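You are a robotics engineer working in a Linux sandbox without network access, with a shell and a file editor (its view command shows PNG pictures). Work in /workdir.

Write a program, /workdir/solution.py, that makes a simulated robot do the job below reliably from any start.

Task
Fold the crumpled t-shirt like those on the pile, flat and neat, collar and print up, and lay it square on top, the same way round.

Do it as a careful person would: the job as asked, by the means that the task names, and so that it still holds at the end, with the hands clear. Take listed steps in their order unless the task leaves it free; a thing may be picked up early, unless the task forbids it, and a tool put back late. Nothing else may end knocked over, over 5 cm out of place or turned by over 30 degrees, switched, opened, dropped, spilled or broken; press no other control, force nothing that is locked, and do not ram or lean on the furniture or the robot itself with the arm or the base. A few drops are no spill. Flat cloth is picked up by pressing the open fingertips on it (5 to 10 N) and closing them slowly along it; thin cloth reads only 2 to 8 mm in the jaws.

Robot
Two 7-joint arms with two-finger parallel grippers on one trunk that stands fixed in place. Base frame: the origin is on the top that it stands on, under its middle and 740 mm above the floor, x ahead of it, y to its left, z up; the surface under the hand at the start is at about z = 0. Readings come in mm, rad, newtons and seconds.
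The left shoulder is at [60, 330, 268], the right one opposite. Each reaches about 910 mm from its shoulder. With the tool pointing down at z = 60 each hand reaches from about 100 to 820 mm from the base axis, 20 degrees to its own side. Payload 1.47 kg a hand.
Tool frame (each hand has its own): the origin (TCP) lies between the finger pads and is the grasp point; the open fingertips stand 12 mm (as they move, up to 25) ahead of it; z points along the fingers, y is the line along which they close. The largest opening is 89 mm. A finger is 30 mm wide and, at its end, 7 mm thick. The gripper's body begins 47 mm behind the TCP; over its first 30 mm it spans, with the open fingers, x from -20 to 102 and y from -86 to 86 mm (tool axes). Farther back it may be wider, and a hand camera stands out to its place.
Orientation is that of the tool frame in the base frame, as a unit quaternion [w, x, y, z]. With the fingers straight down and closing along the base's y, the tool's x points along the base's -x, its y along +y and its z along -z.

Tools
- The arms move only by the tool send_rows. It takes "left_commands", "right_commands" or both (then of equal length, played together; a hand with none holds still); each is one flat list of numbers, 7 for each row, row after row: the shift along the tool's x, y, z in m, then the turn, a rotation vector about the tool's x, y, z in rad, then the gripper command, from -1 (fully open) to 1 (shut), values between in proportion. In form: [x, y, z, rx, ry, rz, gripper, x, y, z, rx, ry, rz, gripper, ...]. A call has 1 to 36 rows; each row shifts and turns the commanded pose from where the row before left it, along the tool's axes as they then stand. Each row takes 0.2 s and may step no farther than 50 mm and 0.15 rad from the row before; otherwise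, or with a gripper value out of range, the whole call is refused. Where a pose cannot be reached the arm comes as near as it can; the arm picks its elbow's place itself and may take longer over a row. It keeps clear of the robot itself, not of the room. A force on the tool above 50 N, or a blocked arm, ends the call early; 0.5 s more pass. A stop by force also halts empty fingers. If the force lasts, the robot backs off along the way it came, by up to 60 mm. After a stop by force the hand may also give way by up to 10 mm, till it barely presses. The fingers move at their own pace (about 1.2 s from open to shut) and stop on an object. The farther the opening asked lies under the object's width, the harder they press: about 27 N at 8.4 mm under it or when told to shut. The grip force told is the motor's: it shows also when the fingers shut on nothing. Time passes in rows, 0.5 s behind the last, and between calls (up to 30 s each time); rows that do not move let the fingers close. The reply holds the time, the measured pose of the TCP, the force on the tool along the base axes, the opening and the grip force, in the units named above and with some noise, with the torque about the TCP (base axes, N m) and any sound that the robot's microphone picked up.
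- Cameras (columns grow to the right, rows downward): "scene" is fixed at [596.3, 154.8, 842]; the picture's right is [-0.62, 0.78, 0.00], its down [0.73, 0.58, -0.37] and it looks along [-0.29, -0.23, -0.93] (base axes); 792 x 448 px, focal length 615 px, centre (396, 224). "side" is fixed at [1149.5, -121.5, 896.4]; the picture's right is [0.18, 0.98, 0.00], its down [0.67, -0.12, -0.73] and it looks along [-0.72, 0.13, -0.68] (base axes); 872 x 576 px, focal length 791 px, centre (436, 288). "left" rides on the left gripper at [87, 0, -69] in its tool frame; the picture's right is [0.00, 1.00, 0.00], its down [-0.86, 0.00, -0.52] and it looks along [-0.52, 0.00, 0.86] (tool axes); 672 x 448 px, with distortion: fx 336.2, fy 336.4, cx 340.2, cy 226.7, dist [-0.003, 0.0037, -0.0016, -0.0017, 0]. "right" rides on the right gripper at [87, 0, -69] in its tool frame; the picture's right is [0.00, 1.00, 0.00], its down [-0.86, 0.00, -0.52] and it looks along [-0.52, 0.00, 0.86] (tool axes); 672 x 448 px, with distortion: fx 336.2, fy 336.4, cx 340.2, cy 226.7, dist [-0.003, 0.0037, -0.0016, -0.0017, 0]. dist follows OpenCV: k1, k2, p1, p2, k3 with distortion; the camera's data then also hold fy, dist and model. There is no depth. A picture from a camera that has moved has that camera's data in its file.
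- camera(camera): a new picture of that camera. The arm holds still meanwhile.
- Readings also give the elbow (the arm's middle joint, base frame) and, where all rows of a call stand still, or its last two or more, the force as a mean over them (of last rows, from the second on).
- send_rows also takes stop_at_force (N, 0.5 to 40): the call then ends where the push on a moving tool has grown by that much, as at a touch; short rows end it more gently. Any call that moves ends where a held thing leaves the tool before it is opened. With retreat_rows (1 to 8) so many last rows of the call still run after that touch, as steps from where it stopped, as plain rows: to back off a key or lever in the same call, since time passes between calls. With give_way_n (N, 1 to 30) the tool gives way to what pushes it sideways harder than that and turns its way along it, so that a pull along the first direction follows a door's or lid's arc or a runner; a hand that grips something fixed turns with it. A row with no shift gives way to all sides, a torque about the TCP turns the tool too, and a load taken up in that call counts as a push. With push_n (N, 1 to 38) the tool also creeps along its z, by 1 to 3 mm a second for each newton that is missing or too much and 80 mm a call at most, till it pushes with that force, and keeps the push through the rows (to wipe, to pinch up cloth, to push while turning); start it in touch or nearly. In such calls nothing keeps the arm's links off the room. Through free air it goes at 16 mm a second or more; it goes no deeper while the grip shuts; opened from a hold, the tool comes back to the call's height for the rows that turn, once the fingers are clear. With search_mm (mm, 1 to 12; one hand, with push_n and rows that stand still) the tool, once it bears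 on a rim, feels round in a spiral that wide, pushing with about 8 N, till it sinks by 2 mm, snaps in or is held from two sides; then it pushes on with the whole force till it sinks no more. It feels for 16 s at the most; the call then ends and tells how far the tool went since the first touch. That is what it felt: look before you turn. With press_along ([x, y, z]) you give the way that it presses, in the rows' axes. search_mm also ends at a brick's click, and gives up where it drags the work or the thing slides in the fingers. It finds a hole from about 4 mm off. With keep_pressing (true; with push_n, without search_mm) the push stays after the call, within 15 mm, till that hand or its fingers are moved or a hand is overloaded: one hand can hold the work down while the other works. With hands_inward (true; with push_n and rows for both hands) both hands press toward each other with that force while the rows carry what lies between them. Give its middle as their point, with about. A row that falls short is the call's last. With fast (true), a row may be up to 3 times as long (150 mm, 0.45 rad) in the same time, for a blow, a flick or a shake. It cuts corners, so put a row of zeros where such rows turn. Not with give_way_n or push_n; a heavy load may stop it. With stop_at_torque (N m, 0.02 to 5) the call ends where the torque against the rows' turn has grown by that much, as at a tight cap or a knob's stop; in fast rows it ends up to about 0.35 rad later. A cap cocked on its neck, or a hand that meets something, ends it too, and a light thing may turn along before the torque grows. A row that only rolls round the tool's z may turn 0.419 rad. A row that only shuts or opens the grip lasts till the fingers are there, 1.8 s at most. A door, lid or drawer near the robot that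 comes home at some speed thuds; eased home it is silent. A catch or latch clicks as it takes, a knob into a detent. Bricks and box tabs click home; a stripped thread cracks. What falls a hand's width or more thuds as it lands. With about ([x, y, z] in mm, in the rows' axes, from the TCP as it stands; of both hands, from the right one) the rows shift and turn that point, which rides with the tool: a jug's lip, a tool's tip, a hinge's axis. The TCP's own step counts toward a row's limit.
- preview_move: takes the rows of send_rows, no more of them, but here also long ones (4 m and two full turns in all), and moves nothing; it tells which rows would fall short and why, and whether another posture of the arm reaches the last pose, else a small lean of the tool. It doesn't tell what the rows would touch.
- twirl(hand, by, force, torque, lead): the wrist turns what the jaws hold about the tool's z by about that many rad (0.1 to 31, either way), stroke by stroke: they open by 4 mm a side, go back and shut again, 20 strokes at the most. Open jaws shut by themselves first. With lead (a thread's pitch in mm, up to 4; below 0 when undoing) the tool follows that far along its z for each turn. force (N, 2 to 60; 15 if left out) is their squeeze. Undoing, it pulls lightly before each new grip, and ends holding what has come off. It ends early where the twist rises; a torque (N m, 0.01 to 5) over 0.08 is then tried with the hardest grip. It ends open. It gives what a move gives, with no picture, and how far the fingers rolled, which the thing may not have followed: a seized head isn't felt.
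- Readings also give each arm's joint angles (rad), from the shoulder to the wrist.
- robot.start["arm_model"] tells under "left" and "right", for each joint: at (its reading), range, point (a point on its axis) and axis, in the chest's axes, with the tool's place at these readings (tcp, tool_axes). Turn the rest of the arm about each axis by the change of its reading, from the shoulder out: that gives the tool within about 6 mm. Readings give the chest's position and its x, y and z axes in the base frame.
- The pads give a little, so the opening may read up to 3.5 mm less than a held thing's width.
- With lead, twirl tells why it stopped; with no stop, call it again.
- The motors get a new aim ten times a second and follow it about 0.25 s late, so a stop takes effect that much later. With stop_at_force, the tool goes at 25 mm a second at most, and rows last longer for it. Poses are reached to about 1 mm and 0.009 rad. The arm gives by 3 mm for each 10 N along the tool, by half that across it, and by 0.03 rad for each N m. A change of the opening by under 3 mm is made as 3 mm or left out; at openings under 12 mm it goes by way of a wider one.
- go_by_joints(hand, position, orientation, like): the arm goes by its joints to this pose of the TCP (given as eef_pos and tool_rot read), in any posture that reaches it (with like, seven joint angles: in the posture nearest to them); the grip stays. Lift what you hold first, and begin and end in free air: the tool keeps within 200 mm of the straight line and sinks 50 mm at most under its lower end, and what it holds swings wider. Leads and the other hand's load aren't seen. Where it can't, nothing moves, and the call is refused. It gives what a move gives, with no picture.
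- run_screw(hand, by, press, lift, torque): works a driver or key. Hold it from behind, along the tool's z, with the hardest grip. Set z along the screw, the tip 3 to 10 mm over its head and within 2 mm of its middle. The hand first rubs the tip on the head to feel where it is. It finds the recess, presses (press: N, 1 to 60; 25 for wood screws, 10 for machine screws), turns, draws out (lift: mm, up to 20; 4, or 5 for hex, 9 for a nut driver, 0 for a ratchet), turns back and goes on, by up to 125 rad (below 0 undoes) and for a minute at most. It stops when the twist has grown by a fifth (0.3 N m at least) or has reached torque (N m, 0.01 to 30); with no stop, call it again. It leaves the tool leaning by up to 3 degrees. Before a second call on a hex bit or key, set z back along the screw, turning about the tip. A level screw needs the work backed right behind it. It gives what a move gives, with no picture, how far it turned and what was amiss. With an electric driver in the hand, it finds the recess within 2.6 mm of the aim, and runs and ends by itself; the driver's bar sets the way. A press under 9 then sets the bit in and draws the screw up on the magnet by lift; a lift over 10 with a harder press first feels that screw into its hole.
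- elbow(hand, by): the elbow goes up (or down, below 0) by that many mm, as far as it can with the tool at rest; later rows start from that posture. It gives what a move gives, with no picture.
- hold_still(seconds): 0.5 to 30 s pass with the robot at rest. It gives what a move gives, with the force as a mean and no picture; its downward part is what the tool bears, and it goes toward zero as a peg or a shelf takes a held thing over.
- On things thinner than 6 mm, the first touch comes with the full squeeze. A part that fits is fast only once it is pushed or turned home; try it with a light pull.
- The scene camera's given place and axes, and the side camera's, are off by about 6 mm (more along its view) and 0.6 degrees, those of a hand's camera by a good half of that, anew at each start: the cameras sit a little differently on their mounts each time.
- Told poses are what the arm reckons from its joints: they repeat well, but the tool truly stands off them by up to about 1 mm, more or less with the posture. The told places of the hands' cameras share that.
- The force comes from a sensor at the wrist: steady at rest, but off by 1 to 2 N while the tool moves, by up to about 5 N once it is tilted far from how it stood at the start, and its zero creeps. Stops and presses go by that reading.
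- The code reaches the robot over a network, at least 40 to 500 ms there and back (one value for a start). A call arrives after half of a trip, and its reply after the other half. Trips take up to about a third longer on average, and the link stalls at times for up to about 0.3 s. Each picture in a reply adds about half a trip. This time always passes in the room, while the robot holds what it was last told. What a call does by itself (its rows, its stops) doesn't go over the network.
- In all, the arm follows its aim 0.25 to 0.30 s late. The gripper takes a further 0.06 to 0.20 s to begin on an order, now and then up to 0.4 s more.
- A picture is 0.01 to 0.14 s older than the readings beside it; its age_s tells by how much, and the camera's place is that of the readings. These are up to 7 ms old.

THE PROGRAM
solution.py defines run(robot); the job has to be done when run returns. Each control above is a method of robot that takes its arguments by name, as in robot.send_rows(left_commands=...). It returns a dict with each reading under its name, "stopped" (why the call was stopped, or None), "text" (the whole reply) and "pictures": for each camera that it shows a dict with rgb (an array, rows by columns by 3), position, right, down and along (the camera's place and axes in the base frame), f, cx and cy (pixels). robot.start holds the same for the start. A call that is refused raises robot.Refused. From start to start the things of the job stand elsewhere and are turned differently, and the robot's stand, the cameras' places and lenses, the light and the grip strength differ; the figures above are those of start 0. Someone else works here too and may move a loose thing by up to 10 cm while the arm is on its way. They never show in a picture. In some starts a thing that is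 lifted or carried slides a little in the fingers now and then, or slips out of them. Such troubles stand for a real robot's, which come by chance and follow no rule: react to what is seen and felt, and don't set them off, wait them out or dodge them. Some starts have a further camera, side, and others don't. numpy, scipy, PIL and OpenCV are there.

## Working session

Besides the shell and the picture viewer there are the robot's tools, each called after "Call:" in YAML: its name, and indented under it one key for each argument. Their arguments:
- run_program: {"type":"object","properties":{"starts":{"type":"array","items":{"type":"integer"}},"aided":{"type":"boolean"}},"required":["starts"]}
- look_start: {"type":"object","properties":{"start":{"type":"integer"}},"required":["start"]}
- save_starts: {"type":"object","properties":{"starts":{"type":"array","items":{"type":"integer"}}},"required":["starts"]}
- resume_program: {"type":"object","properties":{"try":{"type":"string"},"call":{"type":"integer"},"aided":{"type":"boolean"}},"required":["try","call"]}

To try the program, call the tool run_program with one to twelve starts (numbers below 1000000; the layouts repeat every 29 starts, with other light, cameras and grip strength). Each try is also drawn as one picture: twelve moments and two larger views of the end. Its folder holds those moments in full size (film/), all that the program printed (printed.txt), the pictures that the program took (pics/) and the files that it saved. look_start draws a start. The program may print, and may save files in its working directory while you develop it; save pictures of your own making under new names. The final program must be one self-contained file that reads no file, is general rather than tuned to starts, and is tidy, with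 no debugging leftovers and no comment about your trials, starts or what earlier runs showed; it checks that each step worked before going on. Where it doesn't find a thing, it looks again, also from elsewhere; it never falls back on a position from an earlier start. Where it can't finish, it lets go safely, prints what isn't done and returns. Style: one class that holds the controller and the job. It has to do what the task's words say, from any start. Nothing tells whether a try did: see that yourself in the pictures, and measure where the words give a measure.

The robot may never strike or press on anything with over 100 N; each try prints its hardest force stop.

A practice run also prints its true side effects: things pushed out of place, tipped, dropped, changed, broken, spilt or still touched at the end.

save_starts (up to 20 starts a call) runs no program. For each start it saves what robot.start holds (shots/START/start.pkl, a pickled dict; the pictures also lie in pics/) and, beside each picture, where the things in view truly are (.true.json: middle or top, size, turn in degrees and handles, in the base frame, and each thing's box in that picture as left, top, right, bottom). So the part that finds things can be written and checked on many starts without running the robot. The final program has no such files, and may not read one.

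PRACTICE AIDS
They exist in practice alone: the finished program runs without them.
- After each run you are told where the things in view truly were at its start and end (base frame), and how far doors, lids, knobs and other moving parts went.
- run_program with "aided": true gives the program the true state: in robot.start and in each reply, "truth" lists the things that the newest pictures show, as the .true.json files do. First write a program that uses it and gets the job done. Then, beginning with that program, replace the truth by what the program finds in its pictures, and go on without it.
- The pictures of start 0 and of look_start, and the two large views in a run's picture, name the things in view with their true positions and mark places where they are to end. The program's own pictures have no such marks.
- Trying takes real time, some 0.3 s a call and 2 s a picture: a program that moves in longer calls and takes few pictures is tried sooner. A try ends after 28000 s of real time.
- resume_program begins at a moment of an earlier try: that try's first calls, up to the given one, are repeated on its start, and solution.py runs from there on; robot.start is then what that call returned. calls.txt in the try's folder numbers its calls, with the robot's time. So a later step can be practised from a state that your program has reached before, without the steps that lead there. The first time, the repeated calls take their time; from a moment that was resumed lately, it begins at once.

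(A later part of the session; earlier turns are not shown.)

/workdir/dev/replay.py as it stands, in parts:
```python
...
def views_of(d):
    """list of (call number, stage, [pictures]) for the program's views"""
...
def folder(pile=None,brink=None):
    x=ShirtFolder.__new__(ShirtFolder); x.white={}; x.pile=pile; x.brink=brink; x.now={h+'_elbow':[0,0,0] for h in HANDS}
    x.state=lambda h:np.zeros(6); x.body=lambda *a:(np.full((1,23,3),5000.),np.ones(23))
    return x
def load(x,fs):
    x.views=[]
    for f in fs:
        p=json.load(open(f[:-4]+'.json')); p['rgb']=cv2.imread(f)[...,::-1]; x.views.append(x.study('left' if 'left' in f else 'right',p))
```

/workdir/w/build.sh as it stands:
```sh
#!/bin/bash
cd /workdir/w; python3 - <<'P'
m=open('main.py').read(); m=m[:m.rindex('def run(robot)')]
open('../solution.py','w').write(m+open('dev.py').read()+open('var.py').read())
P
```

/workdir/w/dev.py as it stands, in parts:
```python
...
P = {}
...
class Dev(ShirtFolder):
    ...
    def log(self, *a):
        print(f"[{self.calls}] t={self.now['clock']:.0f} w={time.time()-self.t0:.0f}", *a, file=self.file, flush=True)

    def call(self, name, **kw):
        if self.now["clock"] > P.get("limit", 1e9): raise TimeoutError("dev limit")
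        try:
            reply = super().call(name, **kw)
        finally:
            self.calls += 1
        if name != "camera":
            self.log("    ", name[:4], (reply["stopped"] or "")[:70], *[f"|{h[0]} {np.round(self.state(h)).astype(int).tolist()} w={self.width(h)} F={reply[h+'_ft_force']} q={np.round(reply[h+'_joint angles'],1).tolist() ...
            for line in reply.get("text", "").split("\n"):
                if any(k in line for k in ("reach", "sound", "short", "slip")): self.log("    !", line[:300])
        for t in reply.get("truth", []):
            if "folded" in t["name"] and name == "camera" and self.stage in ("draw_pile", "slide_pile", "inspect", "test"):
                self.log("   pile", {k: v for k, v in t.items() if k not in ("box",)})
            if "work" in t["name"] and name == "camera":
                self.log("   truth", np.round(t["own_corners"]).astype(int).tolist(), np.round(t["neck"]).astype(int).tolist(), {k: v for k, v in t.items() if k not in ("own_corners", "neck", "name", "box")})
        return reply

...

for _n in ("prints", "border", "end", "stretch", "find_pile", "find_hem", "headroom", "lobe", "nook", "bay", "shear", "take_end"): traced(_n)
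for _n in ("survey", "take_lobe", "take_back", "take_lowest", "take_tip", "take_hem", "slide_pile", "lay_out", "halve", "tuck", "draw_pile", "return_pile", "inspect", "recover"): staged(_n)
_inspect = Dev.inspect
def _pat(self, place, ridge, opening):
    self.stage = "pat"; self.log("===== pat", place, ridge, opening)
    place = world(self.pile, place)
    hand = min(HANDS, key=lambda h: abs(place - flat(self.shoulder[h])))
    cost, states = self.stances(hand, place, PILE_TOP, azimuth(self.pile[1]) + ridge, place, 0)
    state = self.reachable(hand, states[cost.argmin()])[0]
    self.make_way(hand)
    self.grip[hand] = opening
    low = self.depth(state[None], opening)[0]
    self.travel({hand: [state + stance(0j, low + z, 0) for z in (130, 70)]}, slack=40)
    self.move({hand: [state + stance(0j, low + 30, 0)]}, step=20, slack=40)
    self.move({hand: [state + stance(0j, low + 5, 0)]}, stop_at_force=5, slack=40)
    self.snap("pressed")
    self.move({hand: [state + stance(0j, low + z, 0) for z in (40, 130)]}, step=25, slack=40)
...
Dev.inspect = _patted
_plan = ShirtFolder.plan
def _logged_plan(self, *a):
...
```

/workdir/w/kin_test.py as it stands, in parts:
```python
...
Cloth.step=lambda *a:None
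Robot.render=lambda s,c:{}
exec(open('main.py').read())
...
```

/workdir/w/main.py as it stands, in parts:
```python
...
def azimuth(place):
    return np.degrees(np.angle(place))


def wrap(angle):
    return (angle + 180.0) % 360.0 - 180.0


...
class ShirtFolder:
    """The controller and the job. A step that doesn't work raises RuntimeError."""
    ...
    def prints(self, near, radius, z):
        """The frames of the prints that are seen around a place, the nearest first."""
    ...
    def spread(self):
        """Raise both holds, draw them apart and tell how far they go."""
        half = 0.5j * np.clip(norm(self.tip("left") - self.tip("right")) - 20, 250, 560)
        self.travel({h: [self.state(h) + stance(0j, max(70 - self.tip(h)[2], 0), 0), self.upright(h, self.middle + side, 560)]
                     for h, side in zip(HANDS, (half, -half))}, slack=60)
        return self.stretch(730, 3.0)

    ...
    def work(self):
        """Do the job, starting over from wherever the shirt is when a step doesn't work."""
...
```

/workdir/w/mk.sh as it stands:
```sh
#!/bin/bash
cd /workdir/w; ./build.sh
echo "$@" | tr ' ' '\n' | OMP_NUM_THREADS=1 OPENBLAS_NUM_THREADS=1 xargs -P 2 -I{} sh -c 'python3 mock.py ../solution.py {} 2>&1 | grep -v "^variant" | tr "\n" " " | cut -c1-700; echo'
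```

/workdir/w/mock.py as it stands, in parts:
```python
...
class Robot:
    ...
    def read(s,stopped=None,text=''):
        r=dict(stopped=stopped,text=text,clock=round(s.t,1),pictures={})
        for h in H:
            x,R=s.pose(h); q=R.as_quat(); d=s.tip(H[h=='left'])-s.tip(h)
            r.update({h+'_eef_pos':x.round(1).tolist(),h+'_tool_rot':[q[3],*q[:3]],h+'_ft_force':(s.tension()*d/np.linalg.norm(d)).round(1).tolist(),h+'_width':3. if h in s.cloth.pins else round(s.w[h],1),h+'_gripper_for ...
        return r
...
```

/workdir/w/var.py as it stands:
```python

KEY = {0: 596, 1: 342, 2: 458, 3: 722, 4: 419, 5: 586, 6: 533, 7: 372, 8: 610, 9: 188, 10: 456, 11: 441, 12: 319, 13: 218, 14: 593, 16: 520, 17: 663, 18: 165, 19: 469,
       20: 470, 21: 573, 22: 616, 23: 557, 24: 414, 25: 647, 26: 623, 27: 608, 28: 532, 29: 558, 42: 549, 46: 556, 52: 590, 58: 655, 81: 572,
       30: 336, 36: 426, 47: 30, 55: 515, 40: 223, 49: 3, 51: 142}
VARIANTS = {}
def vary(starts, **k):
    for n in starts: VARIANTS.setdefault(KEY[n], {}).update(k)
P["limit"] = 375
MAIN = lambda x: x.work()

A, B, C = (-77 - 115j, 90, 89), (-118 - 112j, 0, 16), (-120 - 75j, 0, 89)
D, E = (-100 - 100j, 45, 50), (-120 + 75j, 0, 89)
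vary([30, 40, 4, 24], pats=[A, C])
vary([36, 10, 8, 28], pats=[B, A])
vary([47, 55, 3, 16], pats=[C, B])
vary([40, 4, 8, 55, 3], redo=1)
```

```bash
cd /workdir; cat > /tmp/pp.py <<'E'
import sys; sys.path.insert(0,'/workdir/dev')
from replay import *
for f in sorted(sum((glob.glob(f'runs/{b}*/log.txt') for b in sys.argv[1:]),[])):
    L=open(f).read().split('\n'); d=f[:-8]
    try: vs=views_of(d)
    except AssertionError: continue
    out=[]
    for n,st,fs in vs:
        if st not in ('survey','halve','tuck','draw_pile','inspect','slide_pile'): continue
        x=folder((5000+0j,1+0j),(5000+0j,1+0j)); load(x,vs[0][2]); load(x,fs)
        for l in L:
            if l.startswith(f'[{n}]') and 'PRINTS' in l:
                for m in re.finditer(r"\((-?\d+), (-?\d+)\), '(-?[\d.]+)deg",l):
                    p,a=complex(int(m[1]),int(m[2])),float(m[3])
                    r=[(round(abs(q[0]-p)),round(wrap(azimuth(q[1])-a),1)) for z in (6,10,40,65) for q in x.prints(p,40,z)]
                    r=min(r) if r else None
                    if r is None or r[0]>2 or abs(r[1])>0.5: out.append((n,st,r))
    print(d[5:],len(vs),out)
E
python3 /tmp/pp.py 023 022 | sed 's/np.float64//g'
cd w; python3 - <<'E'
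s=open('dev.py').read()
i=s.index("def _pat("); j=s.index("_plan = ShirtFolder.plan")
s=s[:i]+'''def _redone(self):
    _inspect(self)
    if P.get("redo"):
        P["redo"] -= 1; self.lifted = True; raise RuntimeError("forced redo")
Dev.inspect = _redone
_tuck = Dev.tuck
def _broken(self):
    if P.get("break_tuck"):
        P["break_tuck"] -= 1; raise RuntimeError("forced failure")
    _tuck(self)
Dev.tuck = _broken
_halve = Dev.halve
def _broken2(self):
    if P.get("break_halve"):
        P["break_halve"] -= 1; raise RuntimeError("forced failure")
    _halve(self)
Dev.halve = _broken2
_lay = Dev.lay_out
def _broken3(self):
    if P.get("break_lay"):
        P["break_lay"] -= 1; self.spread(); raise RuntimeError("forced failure")
    _lay(self)
Dev.lay_out = _broken3
'''+s[j:]
s=s.replace('"shear", "take_end")','"shear", "take_end", "sleeve", "gaze")').replace('"inspect", "recover")','"inspect", "recover", "pat", "get_clear")')
s=s.replace('''q={np.round(reply[h+'_joint angles'],1).tolist()}"''','''q={np.round(reply[h+'_joint angles'],1).tolist()}"''')
open('dev.py','w').write(s)
v=open('var.py').read(); v=v[:v.index('P["limit"]')]+'''P["limit"] = 335
MAIN = lambda x: x.work()
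vary([3, 28], redo=1)
vary([4], break_lay=1)
vary([8], break_halve=2)
vary([55], break_tuck=2)
'''
open('var.py','w').write(v)
E
./mk.sh 3 4 8 13; cat /tmp/kin.txt
```

```text
022_start13 16 []
022_start30 14 []
022_start35 14 []
022_start36 12 []
022_start40 18 [(4, 'survey', (2, (2.1)))]
022_start43 15 [(4, 'survey', (5, (0.4))), (59, 'halve', (6, (0.6))), (88, 'tuck', (5, (0.2)))]
022_start47 12 []
022_start48 16 []
022_start49 24 []
022_start51 14 [(4, 'survey', (2, (-0.9)))]
022_start55 16 [(4, 'survey', (4, (0.3)))]
022_start56 15 [(4, 'survey', (0, (-0.6)))]
023_start10 15 []
023_start16 14 [(4, 'survey', (1, (-1.1)))]
023_start24 15 []
023_start28 16 []
023_start3 23 [(4, 'survey', (4, (1.0)))]
023_start30 20 []
023_start36 18 []
023_start4 23 []
023_start40 20 [(4, 'survey', (2, (2.0)))]
023_start47 13 []
023_start55 14 [(4, 'survey', (4, (0.3)))]
023_start8 22 [(59, 'halve', (2, (2.4)))]
The print lies 19 mm along and -19 mm across from the pile's, turned by 9 degrees; the cloth reaches -7 mm past the pile's edges. Trying again: the shirt doesn't lie square on the pile The print lies 19 mm along and -19 mm across from the pile's, turned by 9 degrees; the cloth reaches -7 mm past the pile's edges. Starting over: the shirt doesn't lie square on the pile Traceback (most recent call last):   File "../solution.py", line 1415, in run     MAIN(x)     ~~~~^^^   File "../solution.py", line 1427, in <lambda>     MAIN = lambda x: x.work()                      ~~~~~~^^   File "../solution.py", line 1218, in work     self.open_out()     ~~~~~~~~~~~~~^^   File "../solution.py", line 943, 

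Starting over: forced failure Traceback (most recent call last):   File "../solution.py", line 1415, in run     MAIN(x)     ~~~~^^^   File "../solution.py", line 1427, in <lambda>     MAIN = lambda x: x.work()                      ~~~~~~^^   File "../solution.py", line 1222, in work     self.attempt(self.pat)     ~~~~~~~~~~~~^^^^^^^^^^   File "../solution.py", line 1173, in attempt     step()     ~~~~^^   File "../solution.py", line 1361, in method     result = getattr(ShirtFolder, name)(self, *a, **k)   File "../solution.py", line 1154, in pat     self.move({hand: [state + stance(0j, 5, 0)]}, stop_at_force=5, slack=40)     ~~~~~~~~~^^^^^^^^^^^^^^^^^^^^^^^^^^^^^^^^^^^^^^^^^^^^^^^^^^^^^^^^^^^

The print lies 10 mm along and -17 mm across from the pile's, turned by 6 degrees; the cloth reaches -5 mm past the pile's edges. clock 278.5 stage return_pile == 13 t=278 u -295..-31 v -192..173 short [] 

Starting over: the shirt doesn't come to lie with its print up Traceback (most recent call last):   File "../solution.py", line 1415, in run     MAIN(x)     ~~~~^^^   File "../solution.py", line 1427, in <lambda>     MAIN = lambda x: x.work()                      ~~~~~~^^   File "../solution.py", line 1218, in work     self.open_out()     ~~~~~~~~~~~~~^^   File "../solution.py", line 952, in open_out     elif not self.take_tip(free, span):              ~~~~~~~~~~~~~^^^^^^^^^^^^   File "../solution.py", line 1361, in method     result = getattr(ShirtFolder, name)(self, *a, **k)   File "../solution.py", line 902, in take_tip     frame, holds, (tip,) = self.let_down(free, span, hem=False)      

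0 r 0 t 50 det 0 gap 180 {'lowr': 1, '712l': 0} FAILED 712l a pinch was stopped: force []
0 l 0 t 77 det 0 gap 175 {'lowl': 1, '712r': 0, '630r': 0}  []
1 r 129 t 216 det 0 gap 89 {'lowr': 49, '712l': 3, '630l': 18, 'lay_out': 87, 'halve': 90}  []
1 l 129 t 122 det 0 gap 126 {'lowl': 2, 'lowr': 49, '712l': 3, '630r': 18}  []
2 r 0 t 193 det 1 gap 36 {'lowr': 0, '712l': 0, '630l': 0, 'lay_out': 3, 'halve': 6}  []
2 l 0 t 78 det 0 gap 139 {'lowl': 1, '712r': 0, '630r': 0}  []
3 r 0 t 181 det 0 gap 76 {'lowr': 0, '712l': 1, '630l': 0, 'lay_out': 8, 'halve': 2}  []
3 l 0 t 78 det 0 gap 159 {'lowl': 1, '712r': 0, '630r': 0}  []
4 r 0 t 183 det 0 gap 86 {'lowr': 1, '712l': 2, '630l': 1, 'lay_out': 23, 'halve': 6}  []
4 l 0 t 53 det 0 gap 123 {'lowl': 1, '712r': 1} FAILED 712r a pinch was stopped: force []
5 r 0 t 177 det 0 gap 76 {'lowr': 1, '712l': 1, '630l': 2, 'lay_out': 29, 'halve': 2}  []
5 l 0 t 53 det 0 gap 156 {'lowl': 2, '712r': 2} FAILED 712r a pinch was stopped: force []
6 r 0 t 31 det 0 gap 145 {'lowr': 4} FAILED lowr a pinch was stopped: force []
6 l 0 t 81 det 0 gap 173 {'lowl': 1, '712r': 2, '630r': 1}  []
7 r 53 t 205 det 0 gap 88 {'lowr': 23, '712l': 6, '630l': 7, 'lay_out': 51, 'halve': 44}  []
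7 l 53 t 71 det 0 gap 159 {'lowl': 1, 'lowr': 23} FAILED lowr a pinch was stopped: force []
8 r 0 t 180 det 0 gap 76 {'lowr': 0, '712l': 1, '630l': 1, 'lay_out': 16, 'halve': 2}  []
8 l 0 t 32 det 0 gap 123 {'lowl': 1} FAILED lowl a pinch was stopped: force []
9 r 0 t 194 det 1 gap 57 {'lowr': 1, '712l': 0, '630l': 0, 'lay_out': 8, 'halve': 7}  []
9 l 0 t 77 det 0 gap 178 {'lowl': 0, '712r': 0, '630r': 0}  []
10 r 26 t 185 det 0 gap 42 {'lowr': 4, '712l': 16, '630l': 6, 'lay_out': 51, 'halve': 23}  []
10 l 26 t 32 det 0 gap 136 {'lowl': 2} FAILED lowl a pinch was stopped: force []
11 r 0 t 196 det 0 gap 89 {'lowr': 3, '712l': 1, '630l': 1, 'lay_out': 14, 'halve': 18}  []
11 l 0 t 80 det 0 gap 183 {'lowl': 1, '712r': 0, '630r': 1}  []
12 r 0 t 186 det 0 gap 44 {'lowr': 23, '712l': 2, '630l': 7, 'lay_out': 37, 'halve': 47}  []
12 l 0 t 32 det 0 gap 183 {'lowl': 1} FAILED lowl a pinch was stopped: force []
13 r 0 t 180 det 0 gap 48 {'lowr': 1, '712l': 0, '630l': 0, 'lay_out': 2, 'halve': 1}  []
13 l 0 t 78 det 0 gap 179 {'lowl': 1, '712r': 0, '630r': 0}  []
14 r 0 t 191 det 0 gap 76 {'lowr': 0, '712l': 0, '630l': 0, 'lay_out': 7, 'halve': 2}  []
14 l 0 t 77 det 0 gap 76 {'lowl': 1, '712r': 0, '630r': 0}  []
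15 r 0 t 31 det 0 gap 179 {'lowr': 1} FAILED lowr a pinch was stopped: force []
15 l 0 t 52 det 0 gap 168 {'lowl': 1, '712r': 0} FAILED 712r a pinch was stopped: force []
16 r 0 t 194 det 0 gap 86 {'lowr': 1, '712l': 1, '630l': 0, 'lay_out': 10, 'halve': 6}  []
16 l 0 t 78 det 0 gap 178 {'lowl': 1, '712r': 0, '630r': 0}  []
17 r 32 t 31 det 0 gap 241 {'lowr': 1} FAILED lowr a pinch was stopped: force []
17 l 32 t 79 det 0 gap 54 {'lowl': 1, '712r': 0, '630r': 1}  []
18 r 28 t 153 det 1 gap 73 {'lowr': 0, '712l': 1, '630l': 1, 'lay_out': 19, 'halve': 1}  [('first', 'right hand out of reach row 1 0.03 [ 3.0', [[379, 416, 470, 15, 30, 8], [102, -238, 26, 45, 40, 41]]), ('lowr', 'right hand out of reach row 4 0.02 [ 3.0', [[379, 416, 470, 15, 30, 8], [231, 160, 800, 71, 22, 62]])]
18   LOW lowl travel take_lowest 6 16 / 37 [[107, -234, 380, -135, 0, -1], [379, -415, 470, -15, 30, -8]]
18 l 28 t 82 det 2 gap 6 {'lowl': 2, '712r': 1, '630r': 1}  []
19 r 144 t 199 det 0 gap 89 {'lowr': 4, '712l': 6, '630l': 3, 'lay_out': 48, 'halve': 17}  []
19 l 144 t 120 det 0 gap 86 {'lowl': 13, 'lowr': 4, '712l': 6, '630r': 3}  []
20 r 228 t 202 det 0 gap 88 {'lowr': 25, '712l': 5, '630l': 8, 'lay_out': 49, 'halve': 45}  []
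20 l 228 t 32 det 0 gap 94 {'lowl': 32} FAILED lowl a pinch was stopped: force []
21 r 0 t 182 det 1 gap 40 {'lowr': 1, '712l': 3, '630l': 1, 'lay_out': 22, 'halve': 4}  []
21 l 0 t 82 det 0 gap 61 {'lowl': 3, '712r': 1, '630r': 1}  []
22 r 0 t 32 det 0 gap 174 {'lowr': 3} FAILED lowr a pinch was stopped: force []
22 l 0 t 82 det 0 gap 168 {'lowl': 1, '712r': 1, '630r': 1}  []
23 r 0 t 178 det 0 gap 43 {'lowr': 0, '712l': 0, '630l': 0, 'lay_out': 6, 'halve': 1}  []
23 l 0 t 77 det 0 gap 129 {'lowl': 1, '712r': 0, '630r': 0}  []
24 r 0 t 180 det 0 gap 76 {'lowr': 1, '712l': 1, '630l': 1, 'lay_out': 18, 'halve': 3}  []
24 l 0 t 83 det 0 gap 107 {'lowl': 2, '712r': 1, '630r': 1}  []
25 r 29 t 178 det 0 gap 39 {'lowr': 1, '712l': 0, '630l': 0, 'lay_out': 6, 'halve': 2}  []
25 l 29 t 76 det 0 gap 84 {'lowl': 1, '712r': 0, '630r': 0}  []
26 r 7 t 176 det 0 gap 49 {'lowr': 1, '712l': 0, '630l': 0, 'lay_out': 6, 'halve': 1}  []
26 l 7 t 76 det 0 gap 134 {'lowl': 1, '712r': 0, '630r': 0}  []
27 r 0 t 31 det 0 gap 186 {'lowr': 1} FAILED lowr a pinch was stopped: force []
27 l 0 t 78 det 0 gap 182 {'lowl': 1, '712r': 0, '630r': 0}  []
28 r 0 t 190 det 0 gap 76 {'lowr': 0, '712l': 0, '630l': 0, 'lay_out': 8, 'halve': 2}  []
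28 l 0 t 32 det 0 gap 133 {'lowl': 1} FAILED lowl a pinch was stopped: force []
```

```bash
cd /workdir/w; sed -i 's/^Robot.render=lambda s,c:{}/Robot.render=lambda s,c:{}\nRobot.tension=lambda s:0./' kin_test.py
python3 - <<'E'
s=open('dev.py').read()
s=s.replace('''if self.now["clock"] > P.get("limit", 1e9): raise''','''if self.now["clock"] > P.get("limit", 1e9) or time.time() - self.t0 > P.get("wall", 1e9): raise''')
open('dev.py','w').write(s)
v=open('var.py').read().replace('P["limit"] = 335','P["limit"] = 420; P["wall"] = 4100')
open('var.py','w').write(v)
E
./build.sh; for n in 8 55; do (OMP_NUM_THREADS=1 python3 mock.py ../solution.py $n 2>&1 | grep -v "^  \|^variant" | cut -c1-200 > /tmp/m$n.txt &) ; done; sleep 100; cat /tmp/m8.txt /tmp/m55.txt; echo 0 6 15 17 22 27 7 20 | tr ' ' '\n' | ALL=1 OMP_NUM_THREADS=1 OPENBLAS_NUM_THREADS=1 xargs -P 2 -n 4 python3 kin_open.py | sort -s -n
```

```text
Starting over: the shirt doesn't come to lie with its print up
Trying again: forced failure
Starting over: forced failure
Traceback (most recent call last):
TimeoutError: dev limit

clock 420.5 stage take_lobe
== 8 t=420 u -677..-13 v -190..433 short []
Starting over: the shirt doesn't come to lie with its print up
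Trying again: forced failure
Starting over: forced failure
Traceback (most recent call last):
TimeoutError: dev limit

clock 420.2 stage lay_out
== 55 t=420 u -692..-170 v -29..264 short []
0 r 0 t 183 det 0 gap 25 {'lowr': 1, '712l': 0, '630l': 0, 'lay_out': 6, 'halve': 6}  []
0 l 0 t 77 det 0 gap 175 {'lowl': 1, '712r': 0, '630r': 0}  []
6 r 0 t 184 det 0 gap 89 {'lowr': 4, '712l': 4, '630l': 1, 'lay_out': 36, 'halve': 14}  []
6 l 0 t 81 det 0 gap 173 {'lowl': 1, '712r': 2, '630r': 1}  []
7 r 53 t 205 det 0 gap 88 {'lowr': 23, '712l': 6, '630l': 7, 'lay_out': 51, 'halve': 44}  []
7 l 53 t 120 det 0 gap 141 {'lowl': 1, 'lowr': 23, '712l': 6, '630r': 7}  []
15 r 0 t 195 det 0 gap 86 {'lowr': 1, '712l': 1, '630l': 0, 'lay_out': 13, 'halve': 5}  []
15 l 0 t 81 det 0 gap 168 {'lowl': 1, '712r': 0, '630r': 0}  []
17 r 32 t 181 det 0 gap 27 {'lowr': 1, '712l': 0, '630l': 1, 'lay_out': 7, 'halve': 6}  []
17 l 32 t 79 det 0 gap 54 {'lowl': 1, '712r': 0, '630r': 1}  []
20 r 228 t 202 det 0 gap 88 {'lowr': 25, '712l': 5, '630l': 8, 'lay_out': 49, 'halve': 45}  []
20 l 228 t 123 det 0 gap 94 {'lowl': 32, 'lowr': 25, '712l': 5, '630r': 8}  []
22 r 0 t 195 det 0 gap 43 {'lowr': 3, '712l': 2, '630l': 1, 'lay_out': 27, 'halve': 20}  []
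22 l 0 t 82 det 0 gap 168 {'lowl': 1, '712r': 1, '630r': 1}  []
27 r 0 t 194 det 1 gap 57 {'lowr': 1, '712l': 1, '630l': 0, 'lay_out': 8, 'halve': 11}  []
27 l 0 t 78 det 0 gap 182 {'lowl': 1, '712r': 0, '630r': 0}  []
```

```bash
cd /workdir/w; cp main.py main_v9.py; ./build.sh; tail -12 ../solution.py
```

```text
KEY = {0: 596, 1: 342, 2: 458, 3: 722, 4: 419, 5: 586, 6: 533, 7: 372, 8: 610, 9: 188, 10: 456, 11: 441, 12: 319, 13: 218, 14: 593, 16: 520, 17: 663, 18: 165, 19: 469,
       20: 470, 21: 573, 22: 616, 23: 557, 24: 414, 25: 647, 26: 623, 27: 608, 28: 532, 29: 558, 42: 549, 46: 556, 52: 590, 58: 655, 81: 572,
       30: 336, 36: 426, 47: 30, 55: 515, 40: 223, 49: 3, 51: 142}
VARIANTS = {}
def vary(starts, **k):
    for n in starts: VARIANTS.setdefault(KEY[n], {}).update(k)
P["limit"] = 420; P["wall"] = 4100
MAIN = lambda x: x.work()
vary([3, 28], redo=1)
vary([4], break_lay=1)
vary([8], break_halve=2)
vary([55], break_tuck=2)
```

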